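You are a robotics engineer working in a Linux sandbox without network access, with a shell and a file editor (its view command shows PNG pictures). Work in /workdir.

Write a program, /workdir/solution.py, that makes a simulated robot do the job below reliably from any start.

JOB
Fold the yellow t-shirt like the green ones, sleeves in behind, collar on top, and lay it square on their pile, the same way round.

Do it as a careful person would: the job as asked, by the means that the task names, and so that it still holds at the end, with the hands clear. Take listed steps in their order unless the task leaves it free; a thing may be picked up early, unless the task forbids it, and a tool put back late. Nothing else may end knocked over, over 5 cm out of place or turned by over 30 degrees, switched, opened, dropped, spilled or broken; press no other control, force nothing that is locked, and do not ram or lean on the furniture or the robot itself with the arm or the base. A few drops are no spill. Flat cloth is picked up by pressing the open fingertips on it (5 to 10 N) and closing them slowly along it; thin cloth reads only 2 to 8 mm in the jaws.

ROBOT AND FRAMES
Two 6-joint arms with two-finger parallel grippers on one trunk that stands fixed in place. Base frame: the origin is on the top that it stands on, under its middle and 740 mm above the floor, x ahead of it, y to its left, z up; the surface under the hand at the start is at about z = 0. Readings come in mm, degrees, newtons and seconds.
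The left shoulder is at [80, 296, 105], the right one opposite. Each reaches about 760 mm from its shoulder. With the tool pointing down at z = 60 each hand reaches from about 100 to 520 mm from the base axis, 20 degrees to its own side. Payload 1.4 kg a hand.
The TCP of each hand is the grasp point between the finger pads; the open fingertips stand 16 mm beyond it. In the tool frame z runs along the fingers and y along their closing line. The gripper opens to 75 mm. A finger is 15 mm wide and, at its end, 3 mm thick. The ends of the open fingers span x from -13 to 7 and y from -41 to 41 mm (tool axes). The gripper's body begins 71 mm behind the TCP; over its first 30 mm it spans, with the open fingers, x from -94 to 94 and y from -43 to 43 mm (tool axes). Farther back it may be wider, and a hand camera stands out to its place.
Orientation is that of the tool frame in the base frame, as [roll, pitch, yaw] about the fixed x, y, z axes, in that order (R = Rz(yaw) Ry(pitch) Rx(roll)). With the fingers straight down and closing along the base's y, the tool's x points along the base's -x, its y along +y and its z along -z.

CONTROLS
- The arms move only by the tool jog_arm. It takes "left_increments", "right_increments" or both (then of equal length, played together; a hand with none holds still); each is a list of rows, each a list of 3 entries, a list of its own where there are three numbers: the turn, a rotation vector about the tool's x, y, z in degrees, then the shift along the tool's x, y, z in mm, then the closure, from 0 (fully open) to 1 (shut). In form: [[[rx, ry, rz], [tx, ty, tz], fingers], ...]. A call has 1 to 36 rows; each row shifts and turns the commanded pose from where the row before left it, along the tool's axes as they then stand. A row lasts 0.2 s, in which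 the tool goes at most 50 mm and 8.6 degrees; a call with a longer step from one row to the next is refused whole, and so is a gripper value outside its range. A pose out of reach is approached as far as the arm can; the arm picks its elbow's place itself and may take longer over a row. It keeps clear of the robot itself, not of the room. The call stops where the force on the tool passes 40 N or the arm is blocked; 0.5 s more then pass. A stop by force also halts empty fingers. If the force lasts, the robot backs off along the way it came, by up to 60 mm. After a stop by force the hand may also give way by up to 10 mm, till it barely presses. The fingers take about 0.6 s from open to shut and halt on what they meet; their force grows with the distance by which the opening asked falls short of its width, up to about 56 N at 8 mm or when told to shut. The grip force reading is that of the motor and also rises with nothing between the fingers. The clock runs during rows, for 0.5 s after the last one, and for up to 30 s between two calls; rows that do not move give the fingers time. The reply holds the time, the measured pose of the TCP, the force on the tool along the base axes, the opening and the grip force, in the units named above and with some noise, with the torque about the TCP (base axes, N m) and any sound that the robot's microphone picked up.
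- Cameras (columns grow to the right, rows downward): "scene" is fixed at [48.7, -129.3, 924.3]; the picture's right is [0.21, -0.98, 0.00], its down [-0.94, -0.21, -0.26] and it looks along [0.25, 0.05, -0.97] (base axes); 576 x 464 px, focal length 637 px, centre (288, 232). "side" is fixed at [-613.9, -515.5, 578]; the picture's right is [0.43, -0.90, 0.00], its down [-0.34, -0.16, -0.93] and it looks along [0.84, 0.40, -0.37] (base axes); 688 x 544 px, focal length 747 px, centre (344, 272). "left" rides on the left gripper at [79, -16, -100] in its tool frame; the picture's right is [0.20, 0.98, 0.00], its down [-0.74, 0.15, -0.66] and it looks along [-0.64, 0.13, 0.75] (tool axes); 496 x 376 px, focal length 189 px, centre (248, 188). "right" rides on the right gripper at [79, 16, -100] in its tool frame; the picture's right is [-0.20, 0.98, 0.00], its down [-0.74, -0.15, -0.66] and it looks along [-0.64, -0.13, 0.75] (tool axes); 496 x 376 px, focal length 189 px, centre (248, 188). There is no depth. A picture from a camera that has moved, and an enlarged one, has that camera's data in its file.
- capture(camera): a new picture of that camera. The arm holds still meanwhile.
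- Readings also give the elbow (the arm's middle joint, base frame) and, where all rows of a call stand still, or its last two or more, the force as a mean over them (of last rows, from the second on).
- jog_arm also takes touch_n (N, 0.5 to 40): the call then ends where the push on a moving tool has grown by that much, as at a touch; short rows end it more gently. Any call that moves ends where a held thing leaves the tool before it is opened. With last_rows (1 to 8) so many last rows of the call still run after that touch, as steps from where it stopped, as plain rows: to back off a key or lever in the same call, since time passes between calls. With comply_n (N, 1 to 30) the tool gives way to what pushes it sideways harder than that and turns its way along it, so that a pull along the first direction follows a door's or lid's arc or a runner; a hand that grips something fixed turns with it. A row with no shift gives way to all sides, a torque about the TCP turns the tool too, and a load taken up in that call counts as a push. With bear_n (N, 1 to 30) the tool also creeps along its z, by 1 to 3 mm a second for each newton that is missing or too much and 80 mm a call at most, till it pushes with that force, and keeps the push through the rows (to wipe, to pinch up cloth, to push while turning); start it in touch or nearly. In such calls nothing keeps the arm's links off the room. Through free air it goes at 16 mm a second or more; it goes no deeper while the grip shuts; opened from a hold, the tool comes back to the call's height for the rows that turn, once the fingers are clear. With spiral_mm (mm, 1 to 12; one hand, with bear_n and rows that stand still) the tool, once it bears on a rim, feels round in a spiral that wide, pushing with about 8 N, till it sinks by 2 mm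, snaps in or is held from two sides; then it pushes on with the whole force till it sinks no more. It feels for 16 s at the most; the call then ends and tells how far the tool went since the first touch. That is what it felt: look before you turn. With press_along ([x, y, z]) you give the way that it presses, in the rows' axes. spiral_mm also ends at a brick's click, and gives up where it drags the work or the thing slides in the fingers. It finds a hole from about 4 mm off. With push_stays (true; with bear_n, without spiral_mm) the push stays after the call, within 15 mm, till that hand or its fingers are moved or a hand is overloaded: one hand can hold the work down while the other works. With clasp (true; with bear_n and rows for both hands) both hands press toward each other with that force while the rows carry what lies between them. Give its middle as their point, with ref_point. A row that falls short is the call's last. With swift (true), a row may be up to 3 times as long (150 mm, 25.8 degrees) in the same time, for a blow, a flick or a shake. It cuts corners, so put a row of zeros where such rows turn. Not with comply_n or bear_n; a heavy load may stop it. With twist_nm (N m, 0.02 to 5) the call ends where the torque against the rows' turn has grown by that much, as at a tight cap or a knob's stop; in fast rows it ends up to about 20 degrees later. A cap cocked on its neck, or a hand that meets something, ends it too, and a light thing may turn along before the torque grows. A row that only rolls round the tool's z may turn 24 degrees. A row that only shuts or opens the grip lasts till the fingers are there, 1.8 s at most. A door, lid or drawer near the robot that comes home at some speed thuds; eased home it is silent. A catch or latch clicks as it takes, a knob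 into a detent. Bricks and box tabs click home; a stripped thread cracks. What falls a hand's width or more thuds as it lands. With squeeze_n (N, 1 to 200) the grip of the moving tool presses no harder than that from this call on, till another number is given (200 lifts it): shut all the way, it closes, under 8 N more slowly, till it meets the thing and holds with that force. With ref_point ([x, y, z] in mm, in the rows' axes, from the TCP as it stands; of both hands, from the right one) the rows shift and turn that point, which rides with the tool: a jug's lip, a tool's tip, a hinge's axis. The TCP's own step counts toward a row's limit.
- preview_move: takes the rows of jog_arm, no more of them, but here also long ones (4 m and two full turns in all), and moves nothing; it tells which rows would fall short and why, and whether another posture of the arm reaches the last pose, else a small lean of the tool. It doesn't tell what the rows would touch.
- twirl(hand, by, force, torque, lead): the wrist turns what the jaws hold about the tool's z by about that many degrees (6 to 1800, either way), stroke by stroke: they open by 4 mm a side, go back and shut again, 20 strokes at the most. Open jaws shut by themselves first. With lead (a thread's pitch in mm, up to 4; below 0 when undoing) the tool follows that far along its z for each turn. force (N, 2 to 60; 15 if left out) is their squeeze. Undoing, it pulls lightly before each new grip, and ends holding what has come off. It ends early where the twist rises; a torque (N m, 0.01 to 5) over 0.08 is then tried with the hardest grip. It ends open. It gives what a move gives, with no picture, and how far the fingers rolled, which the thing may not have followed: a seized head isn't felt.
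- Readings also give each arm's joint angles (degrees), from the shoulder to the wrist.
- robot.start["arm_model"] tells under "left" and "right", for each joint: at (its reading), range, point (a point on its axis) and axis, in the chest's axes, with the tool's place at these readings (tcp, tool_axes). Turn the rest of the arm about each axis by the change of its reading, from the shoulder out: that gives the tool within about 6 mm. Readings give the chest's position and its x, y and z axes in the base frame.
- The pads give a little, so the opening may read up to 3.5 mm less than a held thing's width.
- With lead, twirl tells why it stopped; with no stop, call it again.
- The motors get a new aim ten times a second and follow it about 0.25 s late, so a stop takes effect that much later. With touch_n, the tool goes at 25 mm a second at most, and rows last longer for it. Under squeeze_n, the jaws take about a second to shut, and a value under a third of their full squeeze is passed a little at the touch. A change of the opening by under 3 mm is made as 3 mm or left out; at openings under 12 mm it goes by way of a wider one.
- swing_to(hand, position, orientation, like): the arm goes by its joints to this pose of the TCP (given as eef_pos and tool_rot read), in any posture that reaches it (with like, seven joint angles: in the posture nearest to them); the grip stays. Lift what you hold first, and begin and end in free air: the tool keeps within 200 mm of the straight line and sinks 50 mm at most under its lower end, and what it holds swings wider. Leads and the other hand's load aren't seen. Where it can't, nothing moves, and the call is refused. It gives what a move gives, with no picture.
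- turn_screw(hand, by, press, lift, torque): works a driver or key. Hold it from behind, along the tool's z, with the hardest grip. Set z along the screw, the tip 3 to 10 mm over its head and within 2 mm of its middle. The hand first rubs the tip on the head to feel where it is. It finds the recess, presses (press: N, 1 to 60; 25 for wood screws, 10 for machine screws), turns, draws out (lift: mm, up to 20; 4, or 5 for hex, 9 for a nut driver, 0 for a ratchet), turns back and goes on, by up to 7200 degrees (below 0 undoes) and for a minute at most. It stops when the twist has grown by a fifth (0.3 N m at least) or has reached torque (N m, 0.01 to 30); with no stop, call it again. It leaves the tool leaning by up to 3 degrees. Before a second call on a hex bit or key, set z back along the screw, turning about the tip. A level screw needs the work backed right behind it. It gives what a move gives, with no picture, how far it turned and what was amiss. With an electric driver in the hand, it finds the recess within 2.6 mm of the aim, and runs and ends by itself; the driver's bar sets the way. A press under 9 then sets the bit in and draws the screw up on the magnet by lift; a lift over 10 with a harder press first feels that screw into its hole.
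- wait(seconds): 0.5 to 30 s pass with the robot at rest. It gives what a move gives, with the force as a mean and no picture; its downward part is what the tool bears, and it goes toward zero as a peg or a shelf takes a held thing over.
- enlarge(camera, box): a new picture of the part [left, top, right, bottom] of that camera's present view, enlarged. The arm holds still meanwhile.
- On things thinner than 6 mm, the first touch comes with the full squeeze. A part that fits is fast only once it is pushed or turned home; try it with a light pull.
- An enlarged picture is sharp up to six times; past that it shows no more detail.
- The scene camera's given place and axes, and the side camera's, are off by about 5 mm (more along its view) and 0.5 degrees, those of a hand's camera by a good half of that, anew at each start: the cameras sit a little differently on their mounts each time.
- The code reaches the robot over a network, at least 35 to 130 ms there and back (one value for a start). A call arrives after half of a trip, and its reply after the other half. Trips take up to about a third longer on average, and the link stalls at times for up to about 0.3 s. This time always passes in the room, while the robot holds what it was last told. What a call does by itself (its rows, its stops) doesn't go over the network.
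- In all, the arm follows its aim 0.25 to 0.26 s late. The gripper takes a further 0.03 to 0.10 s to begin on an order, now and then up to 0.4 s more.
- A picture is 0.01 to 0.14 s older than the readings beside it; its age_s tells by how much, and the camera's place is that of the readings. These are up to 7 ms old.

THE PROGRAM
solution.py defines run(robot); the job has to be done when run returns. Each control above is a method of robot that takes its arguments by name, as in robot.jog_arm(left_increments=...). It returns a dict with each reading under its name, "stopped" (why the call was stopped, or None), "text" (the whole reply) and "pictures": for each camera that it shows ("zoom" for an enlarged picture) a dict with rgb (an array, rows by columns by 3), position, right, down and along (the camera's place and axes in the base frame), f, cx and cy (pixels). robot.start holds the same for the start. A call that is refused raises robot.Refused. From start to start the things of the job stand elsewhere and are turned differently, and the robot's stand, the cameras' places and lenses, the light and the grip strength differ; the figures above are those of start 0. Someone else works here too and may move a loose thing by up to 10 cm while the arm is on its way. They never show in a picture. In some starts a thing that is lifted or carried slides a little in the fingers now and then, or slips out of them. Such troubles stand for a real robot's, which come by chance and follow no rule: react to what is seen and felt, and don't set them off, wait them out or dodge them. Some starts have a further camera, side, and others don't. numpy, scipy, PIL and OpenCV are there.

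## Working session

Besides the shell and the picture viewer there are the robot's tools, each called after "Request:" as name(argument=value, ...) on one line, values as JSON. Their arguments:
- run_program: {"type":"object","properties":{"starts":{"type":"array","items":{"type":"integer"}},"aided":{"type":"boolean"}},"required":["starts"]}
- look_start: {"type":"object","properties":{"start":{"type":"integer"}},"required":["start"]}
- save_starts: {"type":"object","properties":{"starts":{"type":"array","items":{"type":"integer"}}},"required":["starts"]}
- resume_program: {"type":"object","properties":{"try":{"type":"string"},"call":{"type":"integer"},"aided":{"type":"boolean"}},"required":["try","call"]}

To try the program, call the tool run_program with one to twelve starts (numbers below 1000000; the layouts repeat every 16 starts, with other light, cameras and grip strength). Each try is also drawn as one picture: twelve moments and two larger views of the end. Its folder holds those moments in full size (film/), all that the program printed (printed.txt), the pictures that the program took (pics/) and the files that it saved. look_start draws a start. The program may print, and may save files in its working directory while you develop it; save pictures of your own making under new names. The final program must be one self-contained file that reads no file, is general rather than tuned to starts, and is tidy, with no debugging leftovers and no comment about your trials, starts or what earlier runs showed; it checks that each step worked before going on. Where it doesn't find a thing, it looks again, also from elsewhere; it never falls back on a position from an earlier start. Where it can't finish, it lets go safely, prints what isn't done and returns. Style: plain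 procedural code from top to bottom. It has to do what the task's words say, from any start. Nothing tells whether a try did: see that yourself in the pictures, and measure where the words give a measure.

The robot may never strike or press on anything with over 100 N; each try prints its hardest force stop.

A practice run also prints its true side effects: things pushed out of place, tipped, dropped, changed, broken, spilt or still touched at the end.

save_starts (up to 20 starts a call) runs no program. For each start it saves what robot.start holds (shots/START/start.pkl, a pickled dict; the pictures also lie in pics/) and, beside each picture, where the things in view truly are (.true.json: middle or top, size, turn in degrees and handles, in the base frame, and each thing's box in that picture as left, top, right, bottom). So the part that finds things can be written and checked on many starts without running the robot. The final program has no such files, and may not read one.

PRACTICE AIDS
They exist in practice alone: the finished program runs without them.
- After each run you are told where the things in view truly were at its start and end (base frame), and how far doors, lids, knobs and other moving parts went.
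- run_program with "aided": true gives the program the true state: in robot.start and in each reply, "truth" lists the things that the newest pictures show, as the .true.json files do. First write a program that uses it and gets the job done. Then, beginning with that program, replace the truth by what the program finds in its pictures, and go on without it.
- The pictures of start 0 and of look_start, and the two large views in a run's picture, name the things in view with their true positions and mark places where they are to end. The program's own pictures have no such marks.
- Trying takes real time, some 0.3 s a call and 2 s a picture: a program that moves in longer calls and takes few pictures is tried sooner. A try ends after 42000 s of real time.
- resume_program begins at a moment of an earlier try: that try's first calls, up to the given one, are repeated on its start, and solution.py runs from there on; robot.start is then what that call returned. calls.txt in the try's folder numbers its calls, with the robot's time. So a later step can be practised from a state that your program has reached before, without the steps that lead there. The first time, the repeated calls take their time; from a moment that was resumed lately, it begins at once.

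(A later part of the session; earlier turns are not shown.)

```bash
cd /workdir; cat parts/00*.py parts/05_dev.py parts/10_arm.py parts/20_hands.py
```

```text
CAP = 640.0
import numpy as np; np.set_printoptions(suppress=True, linewidth=250)
def log(*a):
    with open("log.txt", "a") as f:
        print(*a, file=f)


def check_paths(paths):
    if last["time"] > CAP and not room.get("capped"):
        room["capped"] = True
        raise Unfinished("time cap")
    for h, p in paths.items():
        s = slack(h, p)
        if s.min() < -2.5: log("REACH", h, s.min().round(1), p[s.argmin()].round())
    both = [paths.get(h, aim[h][None]) for h in SIDE]
    n = max(len(b) for b in both)
    g = arms_apart(*[b[np.minimum(np.arange(n), len(b) - 1)] for b in both])
    if g.min() < 22: log("ARMS", g.min().round(), g.argmin(), n, [b[min(g.argmin(), len(b) - 1), :6].round().astype(int).tolist() for b in both])


def show(tag="", hands=("left", "right")):
    log(tag, last["time"], *[f"{h[0]} {measured(h)[:6].round().astype(int).tolist()} e{(measured(h)-aim[h])[:3].round().astype(int).tolist()} gap {last[h+'_finger_gap']}".replace(", ", ",") for h in hands])


def told(r):
    for t in r.get("truth", []):
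        if "yellow" in t["name"]:
            log("   truth", str([t["own_corners"], t["neck"], t["lies_open"], t["top_z"], t["corners"]]).replace(".0,", ",").replace(".0]", "]").replace(" ", ""))
        elif "green" in t["name"] and room.get(("green", t["centre"][2] > 20)) != t["centre"]:
            room["green", t["centre"][2] > 20] = t["centre"]; log("   green", t["centre"], t["yaw"] + 90, t["tilt"])


def boxed(b):
    log("BOX", last["time"], b["middle"].round(), round(heading(b["axis"])), b["size"].round(), round(b["fill"], 2), round(b["out"]))


def peek(robot):
    p = 0.5 * (aim["left"][:3] + aim["right"][:3]); p[2] = max(p[2] - 110, 60)
    if room.get("side"):
        u, z = project(room["side"], p); r = 230 * room["side"]["f"] / z
        told(robot.enlarge(camera="side", box=[int(max(0, u[0] - r)), int(max(0, u[1] - r)), int(min(688, u[0] + r)), int(min(544, u[1] + r))]))
    told(robot.capture(camera="right")); robot.capture(camera="left")


import cv2
import numpy as np
from scipy import interpolate, ndimage, optimize, spatial
from scipy.spatial.transform import Rotation as Rot

# ---------------------------------------------------------------- the arms
# A hand's pose is [x, y, z, tilt, lean, spin, closure]: the fingertips stand at x, y, z; the fingers
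# tilt from straight down away from the arm's base, lean sideways, and spin about themselves.

SIDE = {"left": 1.0, "right": -1.0}
OTHER = {"left": "right", "right": "left"}
DOWN = np.diag([-1.0, 1.0, -1.0])
UPPER_ARM, FOREARM, FOREARM_BEND = 264.0, 252.2, 13.76
WRIST, HAND, HAND_OFFSET = 74.0, 165.7, 44.5
FINGERTIPS = np.array([-3.0, 0.0, 16.0])
JOINT_LOW = np.array([-135.0, -83.0, 7.0, -84.0, 8.0, -113.0])
JOINT_HIGH = np.array([135.0, 113.0, 169.0, 84.0, 172.0, 113.0])
MAST = np.array([[0.0, 0.0, 0.0], [0.0, 0.0, 70.0], [-200.0, 0.0, 750.0]])
UP = np.array([0.0, 0.0, 1.0])

room = {"wall": (np.array([0.70, 0.714, 0.0]), 541.0)}
aim = {}
last = {}


class Unfinished(Exception):
    """The job cannot go on; the message tells why."""


def unit(v):
    return np.asarray(v, float) / max(np.linalg.norm(v), 1e-9)


def heading(v):
    return np.degrees(np.arctan2(v[1], v[0]))


def toward(degrees):
    return np.array([np.cos(np.radians(degrees)), np.sin(np.radians(degrees))])


def left_of(v):
    return np.array([-v[1], v[0]])


def wrap(degrees):
    return (degrees + 180.0) % 360.0 - 180.0


def foot(hand):
    return np.array([60.0, 300.0 * SIDE[hand], 0.0])


def reach(hand, p):
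    return np.linalg.norm(p[:2] - foot(hand)[:2])


def facing(hand, p):
    p = np.asarray(p, float)
    return np.degrees(np.arctan2(p[..., 1] - foot(hand)[1], p[..., 0] - foot(hand)[0]))


def axes_of(hand, poses):
    """Tool axes (n, 3, 3) of poses (n, 7)."""
    poses = np.atleast_2d(poses)
    wrist = Rot.from_euler("YXZ", poses[:, 3:6] * [-1, 1, -1], degrees=True)
    return (Rot.from_euler("z", facing(hand, poses)[:, None], degrees=True) * wrist).as_matrix() @ DOWN


def pose_of(hand, p, axes, closure):
    """The pose with the fingertips at p and these tool axes; or one pose for each of many axes."""
    turned = Rot.from_euler("z", -facing(hand, p), degrees=True) * Rot.from_matrix(axes @ DOWN)
    poses = np.zeros(np.shape(axes)[:-2] + (7,))
    poses[..., :3], poses[..., 3:6], poses[..., 6] = p, turned.as_euler("YXZ", degrees=True) * [-1, 1, -1], closure
    return poses


def posture(hand, poses):
    """Joint angles and the places of the arm's parts for poses (n, 7)."""
    poses = np.atleast_2d(poses)
    R = axes_of(hand, poses)
    p = poses[:, :3] - R @ FINGERTIPS
    x, z = R[:, :, 0], R[:, :, 2]
    root = foot(hand) + 105.0 * UP
    w = p - HAND_OFFSET * x - HAND * z - root
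    yaw = np.arctan2(w[:, 1], w[:, 0])
    out = np.stack([np.cos(yaw), np.sin(yaw), 0 * yaw], 1)
    pitch = np.arctan2((z * out).sum(1), z[:, 2]) % (2 * np.pi)
    r = (w * out).sum(1) - 20.0 - WRIST * np.sin(pitch)
    h = w[:, 2] - WRIST * np.cos(pitch)
    cosine = (r * r + h * h - UPPER_ARM ** 2 - FOREARM ** 2) / (2 * UPPER_ARM * FOREARM)
    bend = np.arccos(np.clip(cosine, -1, 1))
    shoulder = np.arctan2(r, h) - np.arctan2(FOREARM * np.sin(bend), UPPER_ARM + FOREARM * np.cos(bend))
    elbow = bend + np.radians(FOREARM_BEND)
    x0 = np.cos(pitch)[:, None] * out - np.sin(pitch)[:, None] * UP
    roll = np.arctan2((x * np.cross(z, x0)).sum(1), (x * x0).sum(1))
    swing = np.arccos(np.clip((z * np.cross(UP, out)).sum(1), -1, 1))
    angles = np.degrees(np.stack([yaw, shoulder, elbow, pitch - shoulder - elbow, swing, roll], 1))
    parts = {
        "shoulder": root + 20.0 * out,
        "elbow": root + (20.0 + UPPER_ARM * np.sin(shoulder))[:, None] * out + UPPER_ARM * np.cos(shoulder)[:, None] * UP,
        "wrist": root + (20.0 + r)[:, None] * out + h[:, None] * UP,
        "cuff": root + w,
        "body": p + R @ np.array([-44.0, 0.0, -90.0]),
        "camera": p + R @ np.array([79.0, -16.0 * SIDE[hand], -100.0]),
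        "motor": root + w - 50.0 * x0,
        "tip": poses[:, :3],
    }
    return angles, 200.0 * (np.interp(poses[:, 2], [15.0, 40.0, 160.0], [0.68, 0.84, 0.95]) - cosine), parts


def segment_distance(p, a, b):
    d = b - a
    s = np.clip(((p - a) * d).sum(-1) / (d * d).sum(-1), 0, 1)
    return np.linalg.norm(p - a - s[..., None] * d, axis=-1)


def slack(hand, poses):
    """How far poses stay inside the joints' ranges and clear of robot and room; below 0 they don't."""
    angles, stretch, parts = posture(hand, poses)
    normal, wall = room["wall"]
    gaps = [segment_distance(parts["camera"], parts["shoulder"], parts["elbow"]) - 62.0,
            np.linalg.norm(parts["camera"] - parts["shoulder"], axis=1) - 85.0,
            parts["camera"][:, 2] - 32.0, parts["body"][:, 2] - 48.0]
    for name, radius in (("tip", 22.0), ("camera", 28.0), ("body", 62.0), ("cuff", 50.0), ("motor", 45.0), ("wrist", 55.0)):
        at = parts[name]
        gaps += [wall - 10.0 - radius - at @ normal,
                 segment_distance(at, foot(hand), foot(hand) + 105.0 * UP) - 45.0 - radius,
                 segment_distance(at, MAST[0], MAST[1]) - 55.0 - radius,
                 segment_distance(at, MAST[1], MAST[2]) - 28.0 - radius]
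    in_range = np.minimum(angles - JOINT_LOW, JOINT_HIGH - angles).min(1)
    return np.minimum(np.minimum(in_range, stretch), np.min(gaps, axis=0) / 2.0)


def arm_balls(hand, poses):
    """The arm as a chain of balls: middles (n, m, 3) and radii (m)."""
    parts = posture(hand, poses)[2]
    balls = [(parts["camera"], 26.0), (parts["body"], 60.0), (parts["cuff"], 48.0), (parts["motor"], 42.0), (parts["tip"], 14.0),
             (0.5 * (parts["tip"] + parts["body"]), 38.0)]
    for a, b in (("shoulder", "elbow"), ("elbow", "wrist")):
        balls += [(parts[a] + s * (parts[b] - parts[a]) + 20.0 * UP, 48.0) for s in (0.25, 0.5, 0.75, 1.0)]
    return np.stack([b[0] for b in balls], 1), np.array([b[1] for b in balls])


def arms_apart(left, right):
    """The gap between the two arms for paired poses."""
    a, ra = arm_balls("left", left)
    b, rb = arm_balls("right", right)
    return (np.linalg.norm(a[:, :, None] - b[:, None], axis=3) - ra[:, None] - rb).min((1, 2))


def within_reach(hand, poses):
    """The poses, each with its tilt changed as little as the arm needs."""
    poses = np.array(np.atleast_2d(poses), float)
    changes = np.array(sorted(np.arange(-60.0, 121.0, 3.0), key=abs))
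    tried = np.repeat(poses[:, None], len(changes), 1)
    tried[:, :, 3] += changes
    room_left = slack(hand, tried.reshape(-1, 7)).reshape(len(poses), -1)
    return tried[np.arange(len(poses)), np.argmax(np.minimum(room_left, 0.0), axis=1)]


def plan_paths(routes, speed):
    """One pose a row for each hand, through its waypoints; the hands pass their waypoints together."""
    count = max(len(r) for r in routes.values())
    points = {h: np.array([aim[h]] + [r[min(i, len(r) - 1)] for i in range(count)], float)
              for h, r in routes.items()}
    spans = np.max([np.abs(np.diff(w, axis=0) * [1, 1, 1, 3, 3, 3, 60]).max(1) for w in points.values()], axis=0)
    marks = np.concatenate([[0.0]] + [i + np.linspace(0, 1, int(s / 12.0) + 2)[1:] for i, s in enumerate(spans)])
    fine, cost = {}, np.full(len(marks) - 1, 1e-4)
    for hand, w in points.items():
        path = within_reach(hand, np.stack([np.interp(marks, np.arange(count + 1), c) for c in w.T], 1))
        path[1:-1, 3] = ndimage.uniform_filter1d(path[:, 3], 3, mode="nearest")[1:-1]
        path[0] = w[0]
        R = Rot.from_matrix(axes_of(hand, path))
        turn = np.degrees((R[:-1].inv() * R[1:]).magnitude())
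        shift = np.linalg.norm(np.diff(path[:, :3] - R.apply(FINGERTIPS), axis=0), axis=1)
        cost = np.max([cost, shift / (0.2 * speed), turn / (8.0 if speed <= 245 else 16.0), np.abs(np.diff(path[:, 6])) / 0.34], axis=0)
        fine[hand] = path
    clock = np.concatenate([[0.0], np.cumsum(cost)])
    ticks = np.linspace(0, clock[-1], int(np.ceil(clock[-1] - 1e-6)) + 1)[1:]
    return {h: np.stack([np.interp(ticks, clock, c) for c in path.T], 1) for h, path in fine.items()}


def measured(hand):
    axes = Rot.from_euler("xyz", last[hand + "_tool_rot"], degrees=True).as_matrix()
    gap = last[hand + "_finger_gap"]
    closure = 1.0 if gap < 12.0 else opening(gap)
    return pose_of(hand, np.array(last[hand + "_eef_pos"], float) + axes @ FINGERTIPS, axes, closure)


def anchor(robot, hand):
    """Makes the commanded pose known again: the hand is sent to where it stands."""
    aim[hand] = measured(hand)
    try:
        last.update(robot.swing_to(hand=hand, position=last[hand + "_eef_pos"], orientation=last[hand + "_tool_rot"]))
    except robot.Refused as e:
        log("ANCHOR", e)  # DEV
        pass


def rows_of(hand, path):
    """The rows that take a hand from where it is aimed through a path's poses."""
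    poses = np.vstack([aim[hand], path])
    R = Rot.from_matrix(axes_of(hand, poses))
    turns = (R[:-1].inv() * R[1:]).as_rotvec(degrees=True)
    shifts = R[:-1].inv().apply(np.diff(poses[:, :3] - R.apply(FINGERTIPS), axis=0))
    return [[t.tolist(), s.tolist(), float(np.clip(c, 0, 1))] for t, s, c in zip(turns, shifts, poses[1:, 6])]


def play(robot, paths):
    """Sends the hands along paths of one pose a row. False if the robot stopped short."""
    count = max(len(p) for p in paths.values())
    paths = {h: np.asarray(p)[np.minimum(np.arange(count), len(p) - 1)] for h, p in paths.items()}
    for first in range(0, count, 36):
        rows = {hand + "_increments": rows_of(hand, path[first:first + 36]) for hand, path in paths.items()}
        swift = any(np.linalg.norm(turn) > 8.55 or np.linalg.norm(shift) > 49.5 for some in rows.values() for turn, shift, _ in some)
        reply = robot.jog_arm(**rows, **({"swift": True} if swift else {}))
        last.update(reply)
        for hand, path in paths.items():
            aim[hand] = np.array(path[first:first + 36][-1])
        if reply["stopped"] or any("out of reach" in key for key in reply):
            log("STOP", reply["stopped"], [str(v)[:90] for k, v in reply.items() if "out of reach" in k], [(measured(h)[:3].round().tolist(), last[h + "_force"]) for h in paths])  # DEV
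            for hand in paths:
                anchor(robot, hand)
            return False
    return True


def move(robot, routes, speed=240.0, rest=0):
    paths = plan_paths(routes, speed)
    check_paths(paths)  # DEV
    return play(robot, {h: np.vstack([p] + [p[-1:]] * rest) for h, p in paths.items()})


def changed(pose, xy=None, z=None, tilt=None, lean=None, spin=None, closure=None):
    """A copy of a pose with some of its values replaced."""
    pose = np.array(pose, float)
    for where, value in ((slice(0, 2), xy), (2, z), (3, tilt), (4, lean), (5, spin), (6, closure)):
        if value is not None:
            pose[where] = value
    return pose


def opening(mm):
    return 1.0 - mm / 75.0


# ---------------------------------------------------------------- handling cloth

ELBOW_ROOM = 36.0


def parked(hand):
    """A pose that leaves the table free for the scene camera."""
    return np.array([*{"left": (60.0, 480.0), "right": (130.0, -510.0)}[hand], 110.0, 0.0, 0.0, 0.0, opening(40)])


def ready(hand):
    """The pose by way of which a hand leaves its parking place and returns to it."""
    return changed(parked(hand), xy=foot(hand)[:2] + [190.0, -20.0 * SIDE[hand]], z=130.0)


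def grip_choices(hand, xy, closing, leeway, z):
    """Poses that pinch at a point along a heading, as (cost, pose), best first."""
    ways = np.array([(closing + half + turn, tilt, lean, abs(turn), abs(lean))
                     for half in (0.0, 180.0) for turn in np.arange(-leeway, leeway + 1.0, 15.0)
                     for tilt in np.arange(-60.0, 61.0, 5.0) for lean in (0.0, -10.0, 10.0, -20.0, 20.0)])
    axes = Rot.from_euler("ZYX", np.stack([ways[:, 0] - 90.0, -ways[:, 1], ways[:, 2]], 1), degrees=True).as_matrix() @ DOWN
    poses = pose_of(hand, np.array([xy[0], xy[1], z]), axes, 0.0)
    out = 10.0 * unit(xy - foot(hand)[:2])
    fits = np.min([slack(hand, poses + [*step, 0, 0, 0, 0]) for step in ((0, 0, 0), (*out, 30), (*-out, 30))], axis=0) >= 0
    radial = np.abs(np.sin(np.radians(poses[:, 5]))) * max(reach(hand, xy) - 380.0, 0.0)
    cost = np.abs(ways[:, 1]) + 4.0 * ways[:, 4] + 0.35 * ways[:, 3] + 0.04 * np.abs(poses[:, 5]) + 0.4 * radial
    return [(cost[i], poses[i]) for i in np.argsort(cost) if fits[i]]


def holds(hand):
    return 0.8 < last[hand + "_finger_gap"] < 25.0 and aim[hand][6] > 0.99


def route_to(hand, pose, clear):
    """Waypoints through free air to a pose."""
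    route = [changed(aim[hand], z=max(aim[hand][2], clear))]
    if SIDE[hand] * (aim[hand][1] - foot(hand)[1]) > 60.0 and aim[hand][0] < 200.0:
        route.append(changed(ready(hand), spin=0.4 * pose[5], closure=pose[6]))
    return route + [changed(pose, z=max(pose[2], clear)), pose]


def give_of(hand, xy):
    """How far beyond the fingertips the soft arm has to be sent to press with about 7 N."""
    return 13.0 + 0.04 * max(reach(hand, xy) - 240.0, 0.0)


def droop_of(hand, xy):
    """How much lower than they read the fingertips of a far stretched arm may stand."""
    return 0.12 * max(reach(hand, xy) - 430.0, 0.0)


def closing_line(hand, pose, way):
    """The level direction in which the fingers close, the one of its two senses that lies nearer to way."""
    line = unit(axes_of(hand, pose)[0, :2, 1])
    return line if line @ way > 0 else -line


def pinch(robot, grips, inward, wanted=None, gap=36.0, clear=75.0, press=True):
    """Presses the open fingertips on the cloth and closes them. grips: hand -> pose; inward: hand -> way into the cloth.

    With wanted (hand -> depth) a hand takes an edge: its camera sets one finger about so far inside that edge,
    and the hand moves as it closes, so that this finger stands still.
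    Returns the holds: for each hand its pose and how far inside the edge it has closed."""
    lines = {h: closing_line(h, g, inward[h]) for h, g in grips.items()}
    slides = {h: (0.5 * gap if wanted else 8.0) * line for h, line in lines.items()}
    shorts = {h: (0.9 if wanted else 0.0) * droop_of(h, g) * toward(facing(h, g)) for h, g in grips.items()}
    starts = {h: within_reach(h, changed(g, g[:2] - slides[h] + shorts[h], closure=opening(gap)))[0] for h, g in grips.items()}
    hovers = {h: changed(s, z=s[2] + 20.0 + droop_of(h, s)) for h, s in starts.items()}
    routes = {h: route_to(h, hover, starts[h][2] + clear) for h, hover in hovers.items()}
    longest = max(len(r) for r in routes.values())
    if not move(robot, {h: r[:1] * (longest - len(r)) + r for h, r in routes.items()}, speed=300.0):
        return {}
    show("  hover", grips)  # DEV
    lows = {h: changed(s, s[:2] - 0.5 * np.clip(measured(h)[:2] - s[:2], -12.0, 12.0),
                       s[2] + (7.0 - 0.8 * give_of(h, s) + 0.5 * droop_of(h, s) if press else 0.0)) for h, s in starts.items()}
    play(robot, {h: np.array([0.5 * (hovers[h] + low), low, low]) for h, low in lows.items()})
    wanted, astray = wanted or dict.fromkeys(grips, 0.0), list(grips) if wanted else []
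    depths = dict(wanted)
    for moves_left in (2, 1, 0):
        paths = {}
        for hand in astray:
            inside = edge_under(robot.capture(camera=hand)["pictures"][hand], measured(hand)[:3], lines[hand])
            depths[hand] = wanted[hand] if inside is None else inside + 0.5 * gap
            log("  edge", hand, inside, measured(hand)[:3].round())  # DEV
            if abs(wanted[hand] - depths[hand]) > 7.0 and moves_left:
                top = max(hovers[hand][2], measured(hand)[2] + 18.0 + droop_of(hand, lows[hand]))
                lifted = changed(lows[hand], z=top)
                step = np.clip(wanted[hand] - depths[hand], -25.0, 25.0) * lines[hand]
                lows[hand] = within_reach(hand, changed(lows[hand], lows[hand][:2] + step))[0]
                over = changed(lows[hand], z=top)
                paths[hand] = np.array([lifted, lifted, lifted, over, over, 0.5 * (over + lows[hand]), lows[hand], lows[hand]])
        astray = list(paths)
        if paths:
            play(robot, paths)
    held, paths = {}, {}
    for hand, grip in grips.items():
        at, slide = measured(hand), slides[hand]
        deeper = max(aim[hand][2] - at[2] + give_of(hand, at), 3.0) if press else 0.0
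        back = unit(foot(hand)[:2] - at[:2])
        pressed = changed(aim[hand], aim[hand][:2] + 0.7 * deeper * back, aim[hand][2] - deeper)
        shut = changed(pressed, pressed[:2] + slide + 0.6 * droop_of(hand, at) * back, pressed[2] - 2.0, closure=1.0)
        paths[hand] = np.vstack([0.5 * (aim[hand] + pressed), np.linspace(pressed, shut, 6), shut])
        held[hand] = (changed(grip, at[:2] + slide, at[2], closure=1.0),
                      wanted[hand] + np.clip(depths[hand] - wanted[hand], -10.0, 10.0))
    for _ in range(3):
        if play(robot, paths):
            break
        paths = {h: np.vstack([np.linspace(aim[h], path[-1], 7)[1:], path[-1]]) for h, path in paths.items()}
    show("  pinch", grips)  # DEV
    return held


def take_hold(robot, grips, inward, depths=None, gap=36.0, least=0.0, aside=0.0):
    """Pinches; a hand that holds nothing, or less than least, tries again farther in and aside. Returns the holds, or None."""
    if grips is None:
        log("NO GRIP")  # DEV
        return None
    held = pinch(robot, grips, inward, depths, gap)
    again = {h: changed(g, g[:2] + 6.0 * inward[h] + aside) for h, g in grips.items() if not holds(h) or last[h + "_finger_gap"] < least}
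    if again:
        move(robot, {h: [changed(aim[h], closure=opening(30.0)), changed(aim[h], z=grips[h][2] + 50.0, closure=opening(30.0))] for h in again})
        held.update(pinch(robot, again, inward, depths and {h: depths[h] + 6.0 for h in again}, gap + 6.0, 50.0))
    if all(holds(hand) for hand in grips):
        return held
    let_go(robot)
    return None


def carry(robot, routes, speed, rest=0):
    """Moves hands that hold cloth. If one loses it or is stopped on the way, both set it down and the answer is False."""
    arrived = move(robot, routes, speed, rest) or all(np.linalg.norm(aim[h][:3] - route[-1][:3]) < 30.0 for h, route in routes.items())
    if arrived and all(holds(hand) for hand in routes):
        return True
    let_go(robot)
    return False


def set_down(robot, routes, speed):
    """Carries cloth along routes; their last step makes up for how far the soft arms have trailed until then."""
    if not carry(robot, {h: route[:-1] for h, route in routes.items()}, speed):
        return False
    lags = {h: np.clip(aim[h][:2] - measured(h)[:2], -12.0, 12.0) for h in routes}
    return carry(robot, {h: [changed(route[-1], route[-1][:2] + lags[h])] for h, route in routes.items()}, 0.7 * speed)


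def held_at(hand, xy, z):
    """The pose of a hand that holds cloth at a point, as upright as it can."""
    return changed(aim[hand], xy, z, tilt=min(aim[hand][3], 20.0), lean=0.0)


def is_parked(hand):
    return np.linalg.norm(aim[hand][:3] - parked(hand)[:3]) < 1.0


def park(robot, leads):
    """Sends hands to their parking places by way of leads (hand -> waypoints); one by one if they are stopped."""
    routes = {h: lead + [ready(h), parked(h)] for h, lead in leads.items() if not is_parked(h)}
    if not routes or move(robot, routes, speed=300.0):
        return
    for hand in 2 * list(routes):
        clear = changed(aim[hand], aim[hand][:2] + 0.25 * (ready(hand)[:2] - aim[hand][:2]), max(aim[hand][2], 100.0) + 20.0)
        if is_parked(hand) or move(robot, {hand: [clear, ready(hand), parked(hand)]}):
            continue
        axes = axes_of(hand, ready(hand))[0]
        try:
            last.update(robot.swing_to(hand=hand, position=(ready(hand)[:3] - axes @ FINGERTIPS).tolist(),
                                       orientation=Rot.from_matrix(axes).as_euler("xyz", degrees=True).tolist()))
            aim[hand] = changed(ready(hand), closure=aim[hand][6])
        except robot.Refused:
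            continue


def let_go(robot, away=None, gap=24.0, hands=tuple(SIDE), stay=False):
    """Lowers what the hands hold, opens them, strokes the cloth out along away (hand -> step) and parks them.

    A hand that lies on its side rises as it opens, so that its lower finger doesn't press on what is under it."""
    shut = [hand for hand in hands if aim[hand][6] > 0.9]
    high = [hand for hand in shut if holds(hand) and aim[hand][2] > 90.0]
    if high:
        move(robot, {h: [changed(aim[h], z=70.0)] for h in high})
    if shut:
        rises = {h: 1.8 + gap * max(abs(axes_of(h, aim[h])[0, 2, 1]) - 0.5, 0.0) for h in shut}
        play(robot, {h: np.array([changed(aim[h], z=aim[h][2] + k * rises[h], closure=opening(gap)) for k in (0.5, 0.9, 1.0)]) for h in shut})
    leads = {h: 2 * [changed(aim[h], z=max(aim[h][2], 110.0))] for h in hands}
    for hand in shut:
        off = aim[hand][:2] + (away[hand] if away else 0.0)
        leads[hand] = [changed(aim[hand], off, aim[hand][2] + (25.0 if aim[hand][3] < 60.0 else 6.0), closure=opening(gap)),
                       changed(aim[hand], off + 30.0 * unit(ready(hand)[:2] - off), aim[hand][2] + 80.0, closure=opening(gap))]
    if stay:
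        move(robot, leads, speed=300.0)
    else:
        park(robot, leads)


def carried(hand, grip, xy, z, upright=1.0, turn=0.0):
    """The pose of a hand that has carried its hold elsewhere, turned it, and come so much of the way upright."""
    spin = grip[5] + wrap(facing(hand, xy) - facing(hand, grip)) - turn
    return changed(grip, xy, z, (1.0 - upright) * grip[3], (1.0 - upright) * grip[4], spin, 1.0)


def grips_for(wishes, z=0.0):
    """The best poses to pinch with, or None. wishes: hand -> (point, closing heading, leeway)."""
    choices = {}
    for hand, (xy, closing, leeway) in wishes.items():
        choices[hand] = grip_choices(hand, np.asarray(xy, float), closing, leeway, z)[:100]
        if not choices[hand]:
            return None
    if len(choices) == 1:
        return {hand: found[0][1] for hand, found in choices.items()}
    pairs = sorted(((a + b, left, right) for a, left in choices["left"] for b, right in choices["right"]), key=lambda p: p[0])
    clear = arms_apart(np.array([p[1] for p in pairs]), np.array([p[2] for p in pairs])) >= ELBOW_ROOM
    return dict(zip(SIDE, pairs[np.argmax(clear)][1:])) if clear.any() else None


def leaned_apart(routes, gap=ELBOW_ROOM):
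    """Routes of both hands, with the hands leaned and spun as little as it takes to keep the arms a gap apart."""
    leans, spins = np.array([(lean, spin) for lean in np.arange(0.0, 41.0, 5.0) for spin in (0.0, -15.0, 15.0)]).T
    i, j = np.indices((len(leans), len(leans))).reshape(2, -1)
    cost = leans[i] ** 2 + leans[j] ** 2 + 2.0 * (spins[i] ** 2 + spins[j] ** 2)
    result = {hand: [] for hand in SIDE}
    for poses in zip(routes["left"], routes["right"]):
        hinge = np.array([*left_of(unit(poses[0][:2] - poses[1][:2])), 0.0])
        tried = []
        for hand, pose in zip(SIDE, poses):
            turns = Rot.from_rotvec(np.outer(leans, SIDE[hand] * hinge), degrees=True) * Rot.from_rotvec(np.outer(spins, UP), degrees=True)
            tried.append(within_reach(hand, pose_of(hand, pose[:3], turns.as_matrix() @ axes_of(hand, pose)[0], pose[6])))
        fits = np.minimum(slack("left", tried[0]), 0.0)[i] + np.minimum(slack("right", tried[1]), 0.0)[j]
        best = np.argmax(300.0 * (np.minimum(arms_apart(tried[0][i], tried[1][j]), gap) + 3.0 * fits) - cost)
        result["left"].append(tried[0][i[best]])
        result["right"].append(tried[1][j[best]])
    return result


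def tipped(hand, pose, way, degrees):
    """The pose with the hand's body leaned toward a level direction."""
    turn = Rot.from_rotvec(degrees * np.array([*left_of(unit(way)), 0.0]), degrees=True)
    return pose_of(hand, pose[:3], turn.as_matrix() @ axes_of(hand, pose)[0], pose[6])


def arc(hand, hold, step, end, rise, tip):
    """Waypoints that carry a held edge over by a step; the hand ends higher by end and leaned that way by tip."""
    lift = 0.5 * give_of(hand, hold)
    route = [changed(hold, z=hold[2] + lift)]
    for s in np.linspace(0.0, 1.0, 7)[1:]:
        z = hold[2] + lift + (end - lift) * s + rise * np.linalg.norm(step) * np.sin(np.pi * s)
        route.append(tipped(hand, carried(hand, hold, hold[:2] + (0.5 - 0.5 * np.cos(np.pi * s)) * step, z, s), step, tip * s))
    return routecat: 'parts/00*.py': No such file or directory
```

```bash
cd /workdir; cat parts/30_sight.py parts/40_pile.py
```

```text
# ---------------------------------------------------------------- seeing
# Pictures are redrawn as seen from straight above, on one grid over the table.

CELL = 2.0
GRID = np.stack(np.meshgrid(np.arange(-160.0, 800.0, CELL), np.arange(-760.0, 620.0, CELL), indexing="ij"), -1)


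def project(picture, points):
    """Pixel (column, row) and depth of points (..., 3)."""
    d = np.asarray(points, float) - picture["position"]
    depth = d @ np.asarray(picture["along"], float)
    scale = picture["f"] / np.maximum(depth, 1.0)
    return np.stack([picture["cx"] + scale * (d @ np.asarray(picture["right"], float)),
                     picture["cy"] + scale * (d @ np.asarray(picture["down"], float))], -1), depth


def sample(picture, xy, z):
    """The picture's colours at places (rows, columns, 2) of a level plane, and which of them it shows."""
    pixels, depth = project(picture, np.concatenate([xy, np.full(xy.shape[:2] + (1,), float(z))], -1))
    rgb = np.asarray(picture["rgb"], np.float32)
    shown = (depth > 20.0) & (pixels > 1.0).all(-1) & (pixels < np.array(rgb.shape[1::-1]) - 1.0).all(-1)
    pixels = np.clip(pixels - 0.5, -5.0, 5000.0).astype(np.float32)
    return cv2.remap(cv2.GaussianBlur(rgb, (0, 0), 0.8), pixels[..., 0], pixels[..., 1], cv2.INTER_LINEAR), shown


def tints(colours):
    """How yellow and how green colours are, whatever their brightness."""
    r, g, b = np.moveaxis(np.log(colours + 4.0), -1, 0)
    return (g - b) - 0.6 * (r - g), g - r


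def largest_patch(mask, least=1.0):
    """The largest patch of a mask, with those that have at least this share of its size."""
    labels, count = ndimage.label(ndimage.binary_opening(mask, iterations=1))
    if not count:
        return np.zeros_like(mask)
    sizes = np.bincount(labels.ravel())[1:]
    return ndimage.binary_fill_holes(np.isin(labels, 1 + np.flatnonzero(sizes >= least * sizes.max())))


def yellow_mask(colours, shown, least):
    """Where the yellow cloth is, told from the bare table round it."""
    yellow, green = tints(colours)
    lit = shown & (colours.max(-1) > 0.3 * np.percentile(colours.max(-1)[shown], 80))
    warm = lit & (green < -0.03)
    if warm.sum() < 200:
        return np.zeros_like(shown)
    table, cloth = np.percentile(yellow[warm], [20.0, 99.0])
    if cloth - table < 0.2:
        return np.zeros_like(shown)
    for _ in range(3):
        mask = largest_patch(shown & (green < 0.0) & (colours.max(-1) > 25.0) & (yellow > 0.5 * (table + cloth)), least)
        rim = ndimage.binary_dilation(mask, iterations=12) & ~ndimage.binary_dilation(mask, iterations=3) & warm
        if mask.sum() < 50 or rim.sum() < 50:
            break
        table, cloth = np.median(yellow[rim]), np.median(yellow[mask])
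    return mask


def outline_of(mask):
    contour = max(cv2.findContours(mask.astype(np.uint8), cv2.RETR_EXTERNAL, cv2.CHAIN_APPROX_NONE)[0], key=len)[:, 0]
    return GRID[contour[:, 1], contour[:, 0]]


def on_table(xy):
    normal, wall = room["wall"]
    return (xy @ normal[:2] < wall - 3.0) & (xy @ normal[:2] > -240.0)


def shirt_in(picture, z=4.0, least=1.0):
    """The places that the yellow shirt and its print cover, its outline, and where the bare table shows; or None."""
    colours, shown = sample(picture, GRID, z)
    shown &= on_table(GRID)
    mask = yellow_mask(colours, shown, least) if shown.any() else shown
    if mask.sum() * CELL ** 2 < 4000.0:
        return None
    sealed = ndimage.binary_fill_holes(mask | ndimage.binary_closing(mask, iterations=6))
    printed = ndimage.binary_opening(sealed & (colours[..., 2] > colours[..., 0] + 3.0) & (colours[..., 2] > colours[..., 1]))
    mask = ndimage.binary_fill_holes(mask | printed)
    warmth, light = np.log((colours[..., 0] + 4.0) / (colours[..., 2] + 4.0)), colours.max(-1)
    bare = shown & ~mask & (warmth > np.median(warmth[shown & ~mask]) - 0.16) & (light > 0.42 * np.median(light[shown]))
    return {"mask": mask, "points": GRID[mask], "outline": outline_of(mask), "area": mask.sum() * CELL ** 2, "print": GRID[printed],
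            "bare": bare, "picture": picture}


def edges_along(points, origin, axis, stations):
    """The cloth's right and left edges (offsets to the left of an axis) at stations along that axis."""
    along, across = (points - origin) @ axis, (points - origin) @ left_of(axis)
    slices = [across[np.abs(along - v) <= 2.5] for v in stations]
    return np.array([(s.min(), s.max()) if len(s) else (np.nan, np.nan) for s in slices])


def stitched(shirt, middle, inward, offsets, edge):
    """Whether a line of stitches runs just inside an edge; edge is how far inward it lies at offsets from its middle."""
    along, steps = np.arange(offsets[0], offsets[-1]), np.arange(-45.0, 70.0)
    colours, _ = sample(shirt["picture"], middle - along[:, None, None] * left_of(inward) + steps[:, None] * inward, 6.0)
    line = ndimage.gaussian_filter(np.log(colours[..., :2].sum(-1) + 8.0), (4.0, 1.2), order=(0, 2))
    near = np.abs(steps - np.interp(along, offsets, edge)[:, None] - 16.0) < 8.0
    return np.percentile((line * near).max(1), 15.0) > 0.012


def reach_past(shirt, places, out):
    """How far the cloth reaches past places, along out; nan where something hides its edge."""
    past = np.array([edges_along(shirt["points"], place, -left_of(out), [0.0])[0, 1] for place in places])
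    cells = np.nan_to_num((places + np.outer(past + 9.0, out) - GRID[0, 0]) / CELL).astype(int)
    return np.where(shirt["bare"][cells[:, 0], cells[:, 1]], past, np.nan)


def body_frame(shirt, axis):
    """The middle of the hem, the direction to the collar, the width and the length of a shirt that lies flat."""
    points = shirt["points"]
    hem = points.mean(0)
    for _ in range(3):
        hem = hem + axis * np.percentile((points - hem) @ axis, 1.0)
        stations = np.arange(35.0, 230.0, 8.0)
        edges = edges_along(points, hem, axis, stations)
        seen = np.isfinite(edges[:, 0])
        slope, offset = np.polyfit(stations[seen], edges[seen].mean(1), 1)
        hem, axis = hem + offset * left_of(axis), unit(axis + slope * left_of(axis))
    ends = edges_along(points, hem, -left_of(axis), np.arange(-60.0, 61.0, 10.0))
    start = np.nanmedian(ends[:, 0])
    return {"hem": hem + start * axis, "axis": axis, "width": np.nanmedian(edges[:, 1] - edges[:, 0]) + CELL,
            "length": np.nanpercentile(ends[:, 1], 75) - start + CELL}


def box_of(shirt, axis):
    """The rectangle that a folded shirt fills, with how fully it does and how far anything sticks out of it."""
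    origin = shirt["points"].mean(0)
    best = None
    for turn in np.arange(-24.0, 25.0, 1.0):
        way = toward(heading(axis) + turn)
        frame = np.array([way, left_of(way)])
        local = (shirt["points"] - origin) @ frame.T
        low, high = np.percentile(local, [1.5, 98.5], axis=0)
        size = (high - low) / 0.97
        if best is None or size.prod() < best["size"].prod():
            best = {"middle": origin + 0.5 * (low + high) @ frame, "axis": way, "size": size, "fill": shirt["area"] / size.prod(),
                    "out": (np.abs(local - 0.5 * (low + high)) - 0.5 * size).max()}
    return best


def edge_under(picture, tips, inward):
    """How far inside the cloth's edge the point between the fingertips stands, along inward; None if no edge shows."""
    steps = np.arange(-62.0, 62.5, 1.0)
    near = left_of(inward) * np.sign(left_of(inward) @ (np.asarray(picture["position"], float)[:2] - tips[:2]))
    colours, _ = sample(picture, tips[:2] + steps[None, :, None] * inward + np.arange(6.0, 15.0, 2.0)[:, None, None] * near, tips[2] + 2.0)
    yellow = np.median(tints(colours)[0], axis=0)
    yellow = np.clip(yellow, *np.percentile(yellow, [20.0, 80.0]))
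    rise = np.convolve(yellow, np.repeat([1.0, -1.0], 12) / 12.0, "valid")
    return -(steps[np.argmax(rise)] + 11.5) if rise.max() > 0.1 else None


def plate_seen(picture, hand):
    """Where the inner end of an arm's base plate seems to be, and where it is; None if it is out of view."""
    x, y = np.meshgrid(np.arange(-25.0, 145.5, 0.5), np.arange(145.0, 265.5, 0.5), indexing="ij")
    plate = (np.abs(x - foot(hand)[0]) < 35.0) & (y > 200.0)
    colours, shown = sample(picture, np.stack([x, SIDE[hand] * y], -1)[50:-50, 50:-50], 2.0)
    if shown.mean() < 0.3:
        return None
    dark, bright = np.percentile(colours.sum(-1)[shown], [3.0, 80.0])
    vote = shown * np.clip(4.0 * (0.5 * (dark + bright) - colours.sum(-1)) / (bright - dark + 1.0), -1.0, 1.0)
    fit = cv2.matchTemplate(2.0 * plate.astype(np.float32) - 1.0, vote.astype(np.float32), cv2.TM_CCORR) / np.abs(vote).sum()
    if fit.max() < 0.8:
        return None
    shift = 25.0 - 0.5 * np.array(np.unravel_index(np.argmax(fit), fit.shape))
    place = np.array([foot(hand)[0], 200.0 * SIDE[hand], 2.0])
    return place + [shift[0], SIDE[hand] * shift[1], 0.0], place


def remounted(picture, error):
    """The picture with its camera shifted (mm) and turned (degrees) by error."""
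    turn = Rot.from_rotvec(error[3:], degrees=True)
    axes = {k: turn.apply(np.array(picture[k], float)) for k in ("right", "down", "along")}
    return {**picture, **axes, "position": np.asarray(picture["position"], float) + error[:3]}


def scene_error(picture):
    """How the scene camera sits on its mount, judged by the robot's own base plates."""
    marks = [mark for mark in (plate_seen(picture, hand) for hand in SIDE) if mark]

    def misfit(error):
        pixels = [project(remounted(picture, error), true)[0] - project(picture, seen)[0] for seen, true in marks]
        return np.concatenate(pixels + [error / [5.0, 5.0, 8.0, 0.5, 0.5, 0.5]])

    return optimize.least_squares(misfit, np.zeros(6)).x


# ---------------------------------------------------------------- the pile
# A folded shirt is known by its middle and the direction to its collar.

PILE_TOP = 40.0
FOLDED = np.array([228.0, 186.0])
PILE_CORNER = np.array([112.0, 88.0])
HALF_TOP = np.array([[-110.0, 0.0], [-109.0, 76.0], [-99.0, 86.0], [88.0, 89.0], [98.0, 63.0], [110.0, 50.0], [100.0, 24.0], [98.0, 0.0]])


def frame_of(axis):
    return np.array([axis, left_of(axis)])


def rays_to_plane(picture, pixels, z):
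    """Where pixels (n, 2) lie on a level plane."""
    slopes = (pixels - [picture["cx"], picture["cy"]]) / picture["f"]
    rays = slopes @ np.array([picture["right"], picture["down"]], float) + picture["along"]
    position = np.asarray(picture["position"], float)
    return position[:2] + rays[:, :2] * ((z - position[2]) / np.minimum(rays[:, 2:], -1e-3))


def green_mask(colours, shown):
    """Where the green cloth is, and where there is light enough to tell."""
    light = colours.sum(-1)
    r, g, b = np.moveaxis(np.log(colours + 4.0), -1, 0)
    lit = shown & (light > 0.3 * np.percentile(light[shown], 70))
    return (g - r > max(np.percentile((g - r)[lit], 20.0) + 0.14, 0.04)) & (g - b > 0.04), lit


def green_top(picture):
    """The upper face of the pile: places that it covers, places of its print, and pixels of its free edge."""
    colours, shown = sample(picture, GRID, PILE_TOP)
    if (shown & on_table(GRID)).sum() < 5000:
        return None
    greenish, lit = green_mask(colours, shown & on_table(GRID))
    green, light = largest_patch(lit & greenish), colours.sum(-1)
    if green.sum() * CELL ** 2 < 5000.0:
        return None
    blue = lit & (colours[..., 2] > 1.16 * colours[..., 1]) & ndimage.binary_dilation(green, iterations=8)
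    top = largest_patch(green & (light > 0.72 * np.median(light[green])) | ndimage.binary_dilation(blue, iterations=2))
    hidden = ~shown | ndimage.binary_opening(~lit & ~greenish, iterations=3)
    free = top & ~ndimage.binary_erosion(top) & ~ndimage.binary_dilation(hidden, iterations=4)
    if blue.sum() < 30 or free.sum() < 60:
        return None
    return GRID[top], GRID[blue], project(picture, np.column_stack([GRID[free], np.full(free.sum(), PILE_TOP)]))[0][::2]


def pile_corner(picture, tips, axis):
    """Where the right corner of the pile's crease lies, as the fingertips will find it; None if it doesn't show."""
    steps = np.arange(-140.0, 140.0, CELL)
    colours, shown = sample(picture, tips[:2] + steps[:, None, None] * axis + steps[None, :, None] * left_of(axis), PILE_TOP - 4.0)
    greenish, lit = green_mask(colours, shown)
    green = largest_patch(greenish & lit)
    columns = np.flatnonzero(green.any(0))
    if len(columns) < 25:
        return None
    return tips[:2] + np.median(steps[np.argmax(green[:, columns[10:40]], axis=0)]) * axis + steps[columns[0]] * left_of(axis)


def off_outline(points, middle, axis):
    """How far points lie from the outline of a folded shirt."""
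    local = np.stack([(points - middle) @ axis, np.abs((points - middle) @ left_of(axis))], 1)
    return segment_distance(local[:, None], HALF_TOP[:-1], HALF_TOP[1:]).min(1)


def drooped(picture, tips, droop):
    """A hand's picture, with the hand turned about its fingertips (degrees about x and y) and raised (mm) by droop."""
    turn, lever = np.array([droop[0], droop[1], 0.0]), np.asarray(picture["position"], float) - tips
    return remounted(picture, np.concatenate([Rot.from_rotvec(turn, degrees=True).apply(lever) - lever + droop[2] * UP, turn]))


def pile_in(picture, tips, known=None):
    """The pile in a hand's picture, as the fingertips will find it, with the hand's droop; None if it doesn't show.

    known is where its middle has been found from close by."""
    top = green_top(picture)
    if top is None:
        return None
    covered, printed, edge = top

    def misfit(x):
        off = off_outline(rays_to_plane(drooped(picture, tips, x[3:]), edge, PILE_TOP), x[:2], toward(x[2]))
        return np.concatenate([off / 4.0, x[3:] / [3.0, 3.0, 10.0], np.tile((x[:2] - known) / 4.0, 20) if known is not None else []])

    middle = covered.mean(0)
    to_collar = middle - printed.mean(0)
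    fits = [optimize.least_squares(misfit, [*middle, heading(to_collar) + turn, 0.0, 0.0, 0.0], loss="soft_l1", f_scale=0.7, max_nfev=25)
            for turn in (-40.0, 0.0, 40.0)]
    x = min(fits, key=lambda fit: fit.cost).x
    fit = np.percentile(misfit(x)[:len(edge)], 80)
    sure = np.linalg.norm(to_collar - 43.0 * toward(x[2])) < 15.0 and fit < 1.5 and np.abs(x[3:5]).max() < 10.0
    log("PILE", last.get("time"), x.round(1), (4.0 * fit).round(1), sure)  # DEV
    return {"middle": x[:2] if sure else middle, "axis": toward(x[2]), "droop": x[3:], "sure": sure}
```

```bash
cd /workdir; cat parts/50_spread.py
```

```text
# ---------------------------------------------------------------- spreading the shirt out
# The shirt is laid face down between the robot and the wall, with its hem toward the wall.

OUT = room["wall"][0][:2]
ALONG = -left_of(OUT)
MIDDLE, HEM, HEM_SPAN = 213.0, 430.0, 282.0
PATIENCE = 1200.0


def spot(along, out):
    return along * ALONG + out * OUT


def scene_picture(robot):
    reply = robot.capture(camera="scene")
    told(reply)  # DEV
    return remounted(reply["pictures"]["scene"], room["scene error"])


def look(robot):
    """The yellow shirt as it lies; if the scene camera misses it, the right hand's camera looks round."""
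    shirt = shirt_in(scene_picture(robot))
    if shirt is None:
        let_go(robot)
        shirt = shirt_in(scene_picture(robot))
    for along in (MIDDLE, MIDDLE + 250.0, MIDDLE - 200.0):
        if shirt is None:
            shirt = shirt_in(look_from(robot, view_of(spot(along, 200.0))))
    if shirt is None:
        raise Unfinished("the yellow t-shirt can't be seen")
    return shirt


def face_up(shirt):
    return len(shirt["print"]) * CELL ** 2 > 300.0


def end_of(shirt, way):
    """The shirt's farthest end in a direction."""
    return shirt["points"][np.argmax(shirt["points"] @ way)]


def far_end(shirt, hold):
    """Of the ends that lie far from where the shirt was drawn to, the one most to the left."""
    distances = np.linalg.norm(shirt["outline"] - hold, axis=1)
    ends = shirt["outline"][(distances == ndimage.maximum_filter1d(distances, 21, mode="wrap")) & (distances > 0.78 * distances.max())]
    return ends[np.argmax(ends @ left_of(shirt["points"].mean(0) - hold))]


def by_hands(a, b):
    """Two places, each with the hand that is to take it."""
    return dict(zip(SIDE, sorted((a, b), key=lambda place: -place[1])))


def open_hem(shirt):
    """The hem's corners (hand -> corner) and the way from them to the collar, if the hem lies open; else None."""
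    found, offsets = [], np.arange(-110.0, 111.0, 10.0)
    for turn in np.arange(-180.0, 180.0, 15.0):
        a, b = (end_of(shirt, toward(heading(OUT) + turn + k)) for k in (39.0, -39.0))
        if not 255.0 < np.linalg.norm(b - a) < 345.0:
            continue
        middle, axis = 0.5 * (a + b), -left_of(unit(b - a))
        edge = edges_along(shirt["points"], middle, -left_of(axis), offsets)[:, 0]
        askew = np.abs(edges_along(shirt["points"], middle, axis, [50.0, 90.0, 130.0]) - [-153.0, 153.0])
        square = abs(turn) < 50.0 and (askew < 45.0).all() and shirt["area"] > 85000.0
        if (np.abs(edge) < 35.0).all() and (square or np.abs(edge).mean() < 18.0 and stitched(shirt, middle, axis, offsets, edge)):
            cost = np.abs(edge).mean() + 0.1 * min(abs(turn), 90.0) + (0.5 * askew.mean() if square else 130.0 - 0.25 * np.linalg.norm(b - a))
            found.append((cost, by_hands(a, b), axis))
    return min(found, key=lambda f: f[0])[1:] if found else None


def lies_flat(shirt, least_width):
    """The body's frame if the shirt lies spread out and face down where it can be folded, else None."""
    if shirt["area"] < 400.0 * least_width or face_up(shirt):
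        return None
    body = body_frame(shirt, -OUT)
    widths = np.diff(edges_along(shirt["points"], body["hem"], body["axis"], np.arange(40.0, 230.0, 20.0)))
    log("  flat", round(shirt["area"] / 1e3), round(body["width"]), round(body["length"]), np.abs(widths - body["width"]).max().round(), (body["hem"] @ np.array([ALONG, OUT]).T).round(), round(heading(-body["axis"])))  # DEV
    in_place = abs(body["hem"] @ ALONG - MIDDLE) < 30.0 and abs(body["hem"] @ OUT - HEM) < 28.0 and -body["axis"] @ OUT > 0.985
    whole = least_width < body["width"] < 340.0 and 405.0 < body["length"] < 450.0 and (np.abs(widths - body["width"]) < 24.0).all()
    return body if in_place and whole else None


def take_ends(robot, shirt, ends):
    """Pinches the shirt just inside ends of it (hand -> end). False if a hand gets no hold.

    A hand that has caught several layers takes only the upper one instead, farther in."""
    inward = {h: unit(shirt["points"][np.linalg.norm(shirt["points"] - end, axis=1) < 60.0].mean(0) - end) for h, end in ends.items()}
    grips = grips_for({h: (end + 22.0 * inward[h], heading(inward[h]), 90.0) for h, end in ends.items()})
    if take_hold(robot, grips, inward) is None:
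        return False
    thick = {h: changed(g, g[:2] + 18.0 * inward[h]) for h, g in grips.items() if last[h + "_finger_gap"] > 3.3}
    if thick:
        log("  THICK", list(thick))  # DEV
        let_go(robot, gap=36.0, hands=list(thick), stay=True)
    return not thick or take_hold(robot, thick, inward, gap=28.0) is not None


def take_loose_end(robot, shirt):
    """Pinches the loose end that lies over a heap at its deepest notch: lightly, and deeper if the hand stays empty."""
    sides = spatial.ConvexHull(shirt["outline"]).equations
    depths = -(shirt["outline"] @ sides[:, :2].T + sides[:, 2])
    notch = np.argmax(depths.min(1))
    inward = -sides[np.argmin(depths[notch]), :2]
    for depth, z in ((18.0, 18.0), (12.0, 12.0), (12.0, 6.0)):
        xy = shirt["outline"][notch] + depth * inward
        grips = grips_for({"right": (xy, facing("right", xy) + 90.0, 45.0)}, z)
        if grips and pinch(robot, grips, {"right": inward}, gap=45.0, clear=60.0, press=False) and holds("right"):
            return True
        let_go(robot, gap=40.0, hands=["right"], stay=True)
    return False


def draw_out(robot):
    """Hangs the shirt from the right hand and lays it down long, so that its far end lies before the left hand."""
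    ways = [(aim["right"][:2], max(aim["right"][2], 120.0)), (spot(235.0, 174.0), 420.0), (spot(172.0, 253.0), 510.0),
            (spot(95.0, 360.0), 490.0), (spot(371.0, -21.0), 25.0)]
    return carry(robot, {"right": [held_at("right", xy, z) for xy, z in ways]}, 260.0)


def lay_by_diagonal(robot, shirt):
    """Draws a crumpled shirt out by one end after another, each time by the one that hung lowest, until it lies
    at its full length. Then it is hung between these two ends and laid down."""
    ends = [end_of(shirt, toward(heading(ALONG) + turn)) for turn in (0.0, 60.0, -60.0, 120.0, 180.0)]
    for draws_left in (2, 1, 0):
        if not holds("right"):
            if not any(take_ends(robot, shirt, {"right": end}) for end in ends) or not draw_out(robot):
                return
            shirt = look(robot)
        lengths = np.linalg.norm(shirt["outline"] - aim["right"][:2], axis=1)
        ends = [shirt["outline"][np.argmax(lengths)]]
        log("  drawn", last["time"], round(lengths.max()))  # DEV
        if lengths.max() > 412.0 or not draws_left:
            return lay_by_ends(robot, shirt, {"left": ends[0]})
        let_go(robot, hands=["right"], stay=True)


def span():
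    return np.linalg.norm(measured("left")[:2] - measured("right")[:2])


def abreast(width, *places):
    """Routes that keep the hands side by side, a width apart, through places (way out from the robot, height)."""
    return leaned_apart({h: [held_at(h, spot(MIDDLE - 0.5 * s * width, out), z) for out, z in places] for h, s in SIDE.items()})


def swung_round(routes):
    """The routes with a way into them on which the hands swing round each other instead of closing in."""
    now, then = (np.array([poses[hand][:3] for hand in SIDE]) for poses in (aim, {h: route[0] for h, route in routes.items()}))
    lines = [(ends[0] - ends[1])[:2] for ends in (now, then)]
    lead = {hand: [] for hand in SIDE}
    for s in (0.2, 0.45, 0.7):
        middle = (1.0 - s) * now.mean(0) + s * then.mean(0)
        half = 0.5 * np.linalg.norm(lines, axis=1) @ [1.0 - s, s] * toward(heading(lines[0]) + s * wrap(heading(lines[1]) - heading(lines[0])))
        for hand, side in SIDE.items():
            lead[hand].append(held_at(hand, middle[:2] + side * half, middle[2]))
    return {hand: poses + routes[hand] for hand, poses in leaned_apart(lead).items()}


def lay_by_ends(robot, shirt, ends):
    """Takes ends of the shirt (hand -> end), hangs it taut between the hands and lays it down toward the robot."""
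    if not take_ends(robot, shirt, ends):
        return
    width = np.clip(span() - 20.0, 220.0, 410.0)
    if not carry(robot, swung_round(abreast(width, (275.0, 300.0), (400.0, 380.0), (420.0, 360.0))), 240.0, rest=2):
        return
    lag = width - span()
    while width < 400.0 and width - span() < lag + 16.0:
        width += 20.0
        if not carry(robot, abreast(width, (420.0, 360.0)), 120.0):
            return
        log("  widen", round(width), round(span()))  # DEV
    width = min(width, span() + lag)
    routes = abreast(width, (395.0, 340.0))
    if carry(robot, {h: routes[h] + end for h, end in abreast(width - 20.0, (115.0, 22.0)).items()}, 260.0):
        let_go(robot)


def lay_by_hem(robot, corners, axis):
    """Hangs the shirt from its hem's corners (hand -> corner) and lays it down away from the robot."""
    inward = {h: unit(unit(corners[OTHER[h]] - corners[h]) + axis) for h in SIDE}
    held = take_hold(robot, grips_for({h: (corners[h] + 22.0 * inward[h], heading(axis), 90.0) for h in SIDE}), inward)
    if held is None:
        return
    if not carry(robot, swung_round(abreast(HEM_SPAN, (250.0, 400.0), (75.0, 480.0))), 260.0, rest=2):
        return
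    routes = abreast(HEM_SPAN, (HEM - 420.0, 450.0), (HEM - 36.0, 48.0), (HEM - 16.0, 12.0))
    for hand, route in routes.items():
        hold = held[hand][0]
        for pose in route[1:]:
            pose[2] += hold[2] + max(droop_of(hand, pose) - droop_of(hand, hold), 0.0)
    if carry(robot, routes, 260.0):
        let_go(robot, {hand: 8.0 * OUT for hand in SIDE})


def next_ends(shirt, lay):
    """The two ends by which a shirt that lies partly open is to be hung after a lay of some kind.

    The sleeves are sought, since the hem falls open below them."""
    left, right = (end_of(shirt, -side * ALONG - 0.4 * OUT) for side in SIDE.values())
    if lay == "hem":
        return {"left": left, "right": right}
    if lay == "side":
        return by_hands(end_of(shirt, OUT + 0.45 * ALONG), end_of(shirt, 0.5 * ALONG - OUT))
    apex = end_of(shirt, OUT)
    near, far = sorted((left, right), key=lambda end: np.linalg.norm(end - apex))
    return by_hands(apex, near if lay != "diagonal" and np.linalg.norm(near - apex) > 245.0 else far)


def spread_out(robot):
    """Brings the shirt to lie flat and face down. Returns how it is seen and its body's frame.

    If it comes to lie face up, it is laid down by its left side; taking it by the sleeves from there turns it over."""
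    lays = ["none"]
    while last["time"] < PATIENCE:
        shirt = look(robot)
        body = lies_flat(shirt, 298.0 if lays.count("hem") < 2 else 285.0)
        log("LOOK", last["time"], "area", round(shirt["area"] / 1e3), "print", len(shirt["print"]), lays)  # DEV
        if body:
            return shirt, body
        hem = None if holds("right") or lays[-1] == "side" or lays[-2:] == ["hem", "hem"] else open_hem(shirt)
        if lays[-1] == "hem" and face_up(shirt) and shirt["area"] > 100000.0:
            lays.append("side")
            lay_by_ends(robot, shirt, {"left": end_of(shirt, OUT - ALONG), "right": end_of(shirt, -ALONG - 0.4 * OUT)})
        elif hem:
            lays.append("hem")
            lay_by_hem(robot, *hem)
        elif len(lays) > 1 and lays.count("ends") < (5 if shirt["area"] > 90000.0 else 2) and shirt["area"] > 50000.0:
            lay_by_ends(robot, shirt, next_ends(shirt, lays[-1]))
            lays.append("ends")
        elif shirt["area"] < 34000.0 and len(lays) < 3 and not face_up(shirt) and not holds("right") and take_loose_end(robot, shirt):
            lays.append("diagonal")
            if draw_out(robot):
                shirt = look(robot)
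                lay_by_ends(robot, shirt, {"left": far_end(shirt, aim["right"][:2])})
        else:
            lays = ["none", "drawn", "diagonal"]
            lay_by_diagonal(robot, shirt)
        let_go(robot)
    raise Unfinished("the t-shirt would not spread out flat")
```

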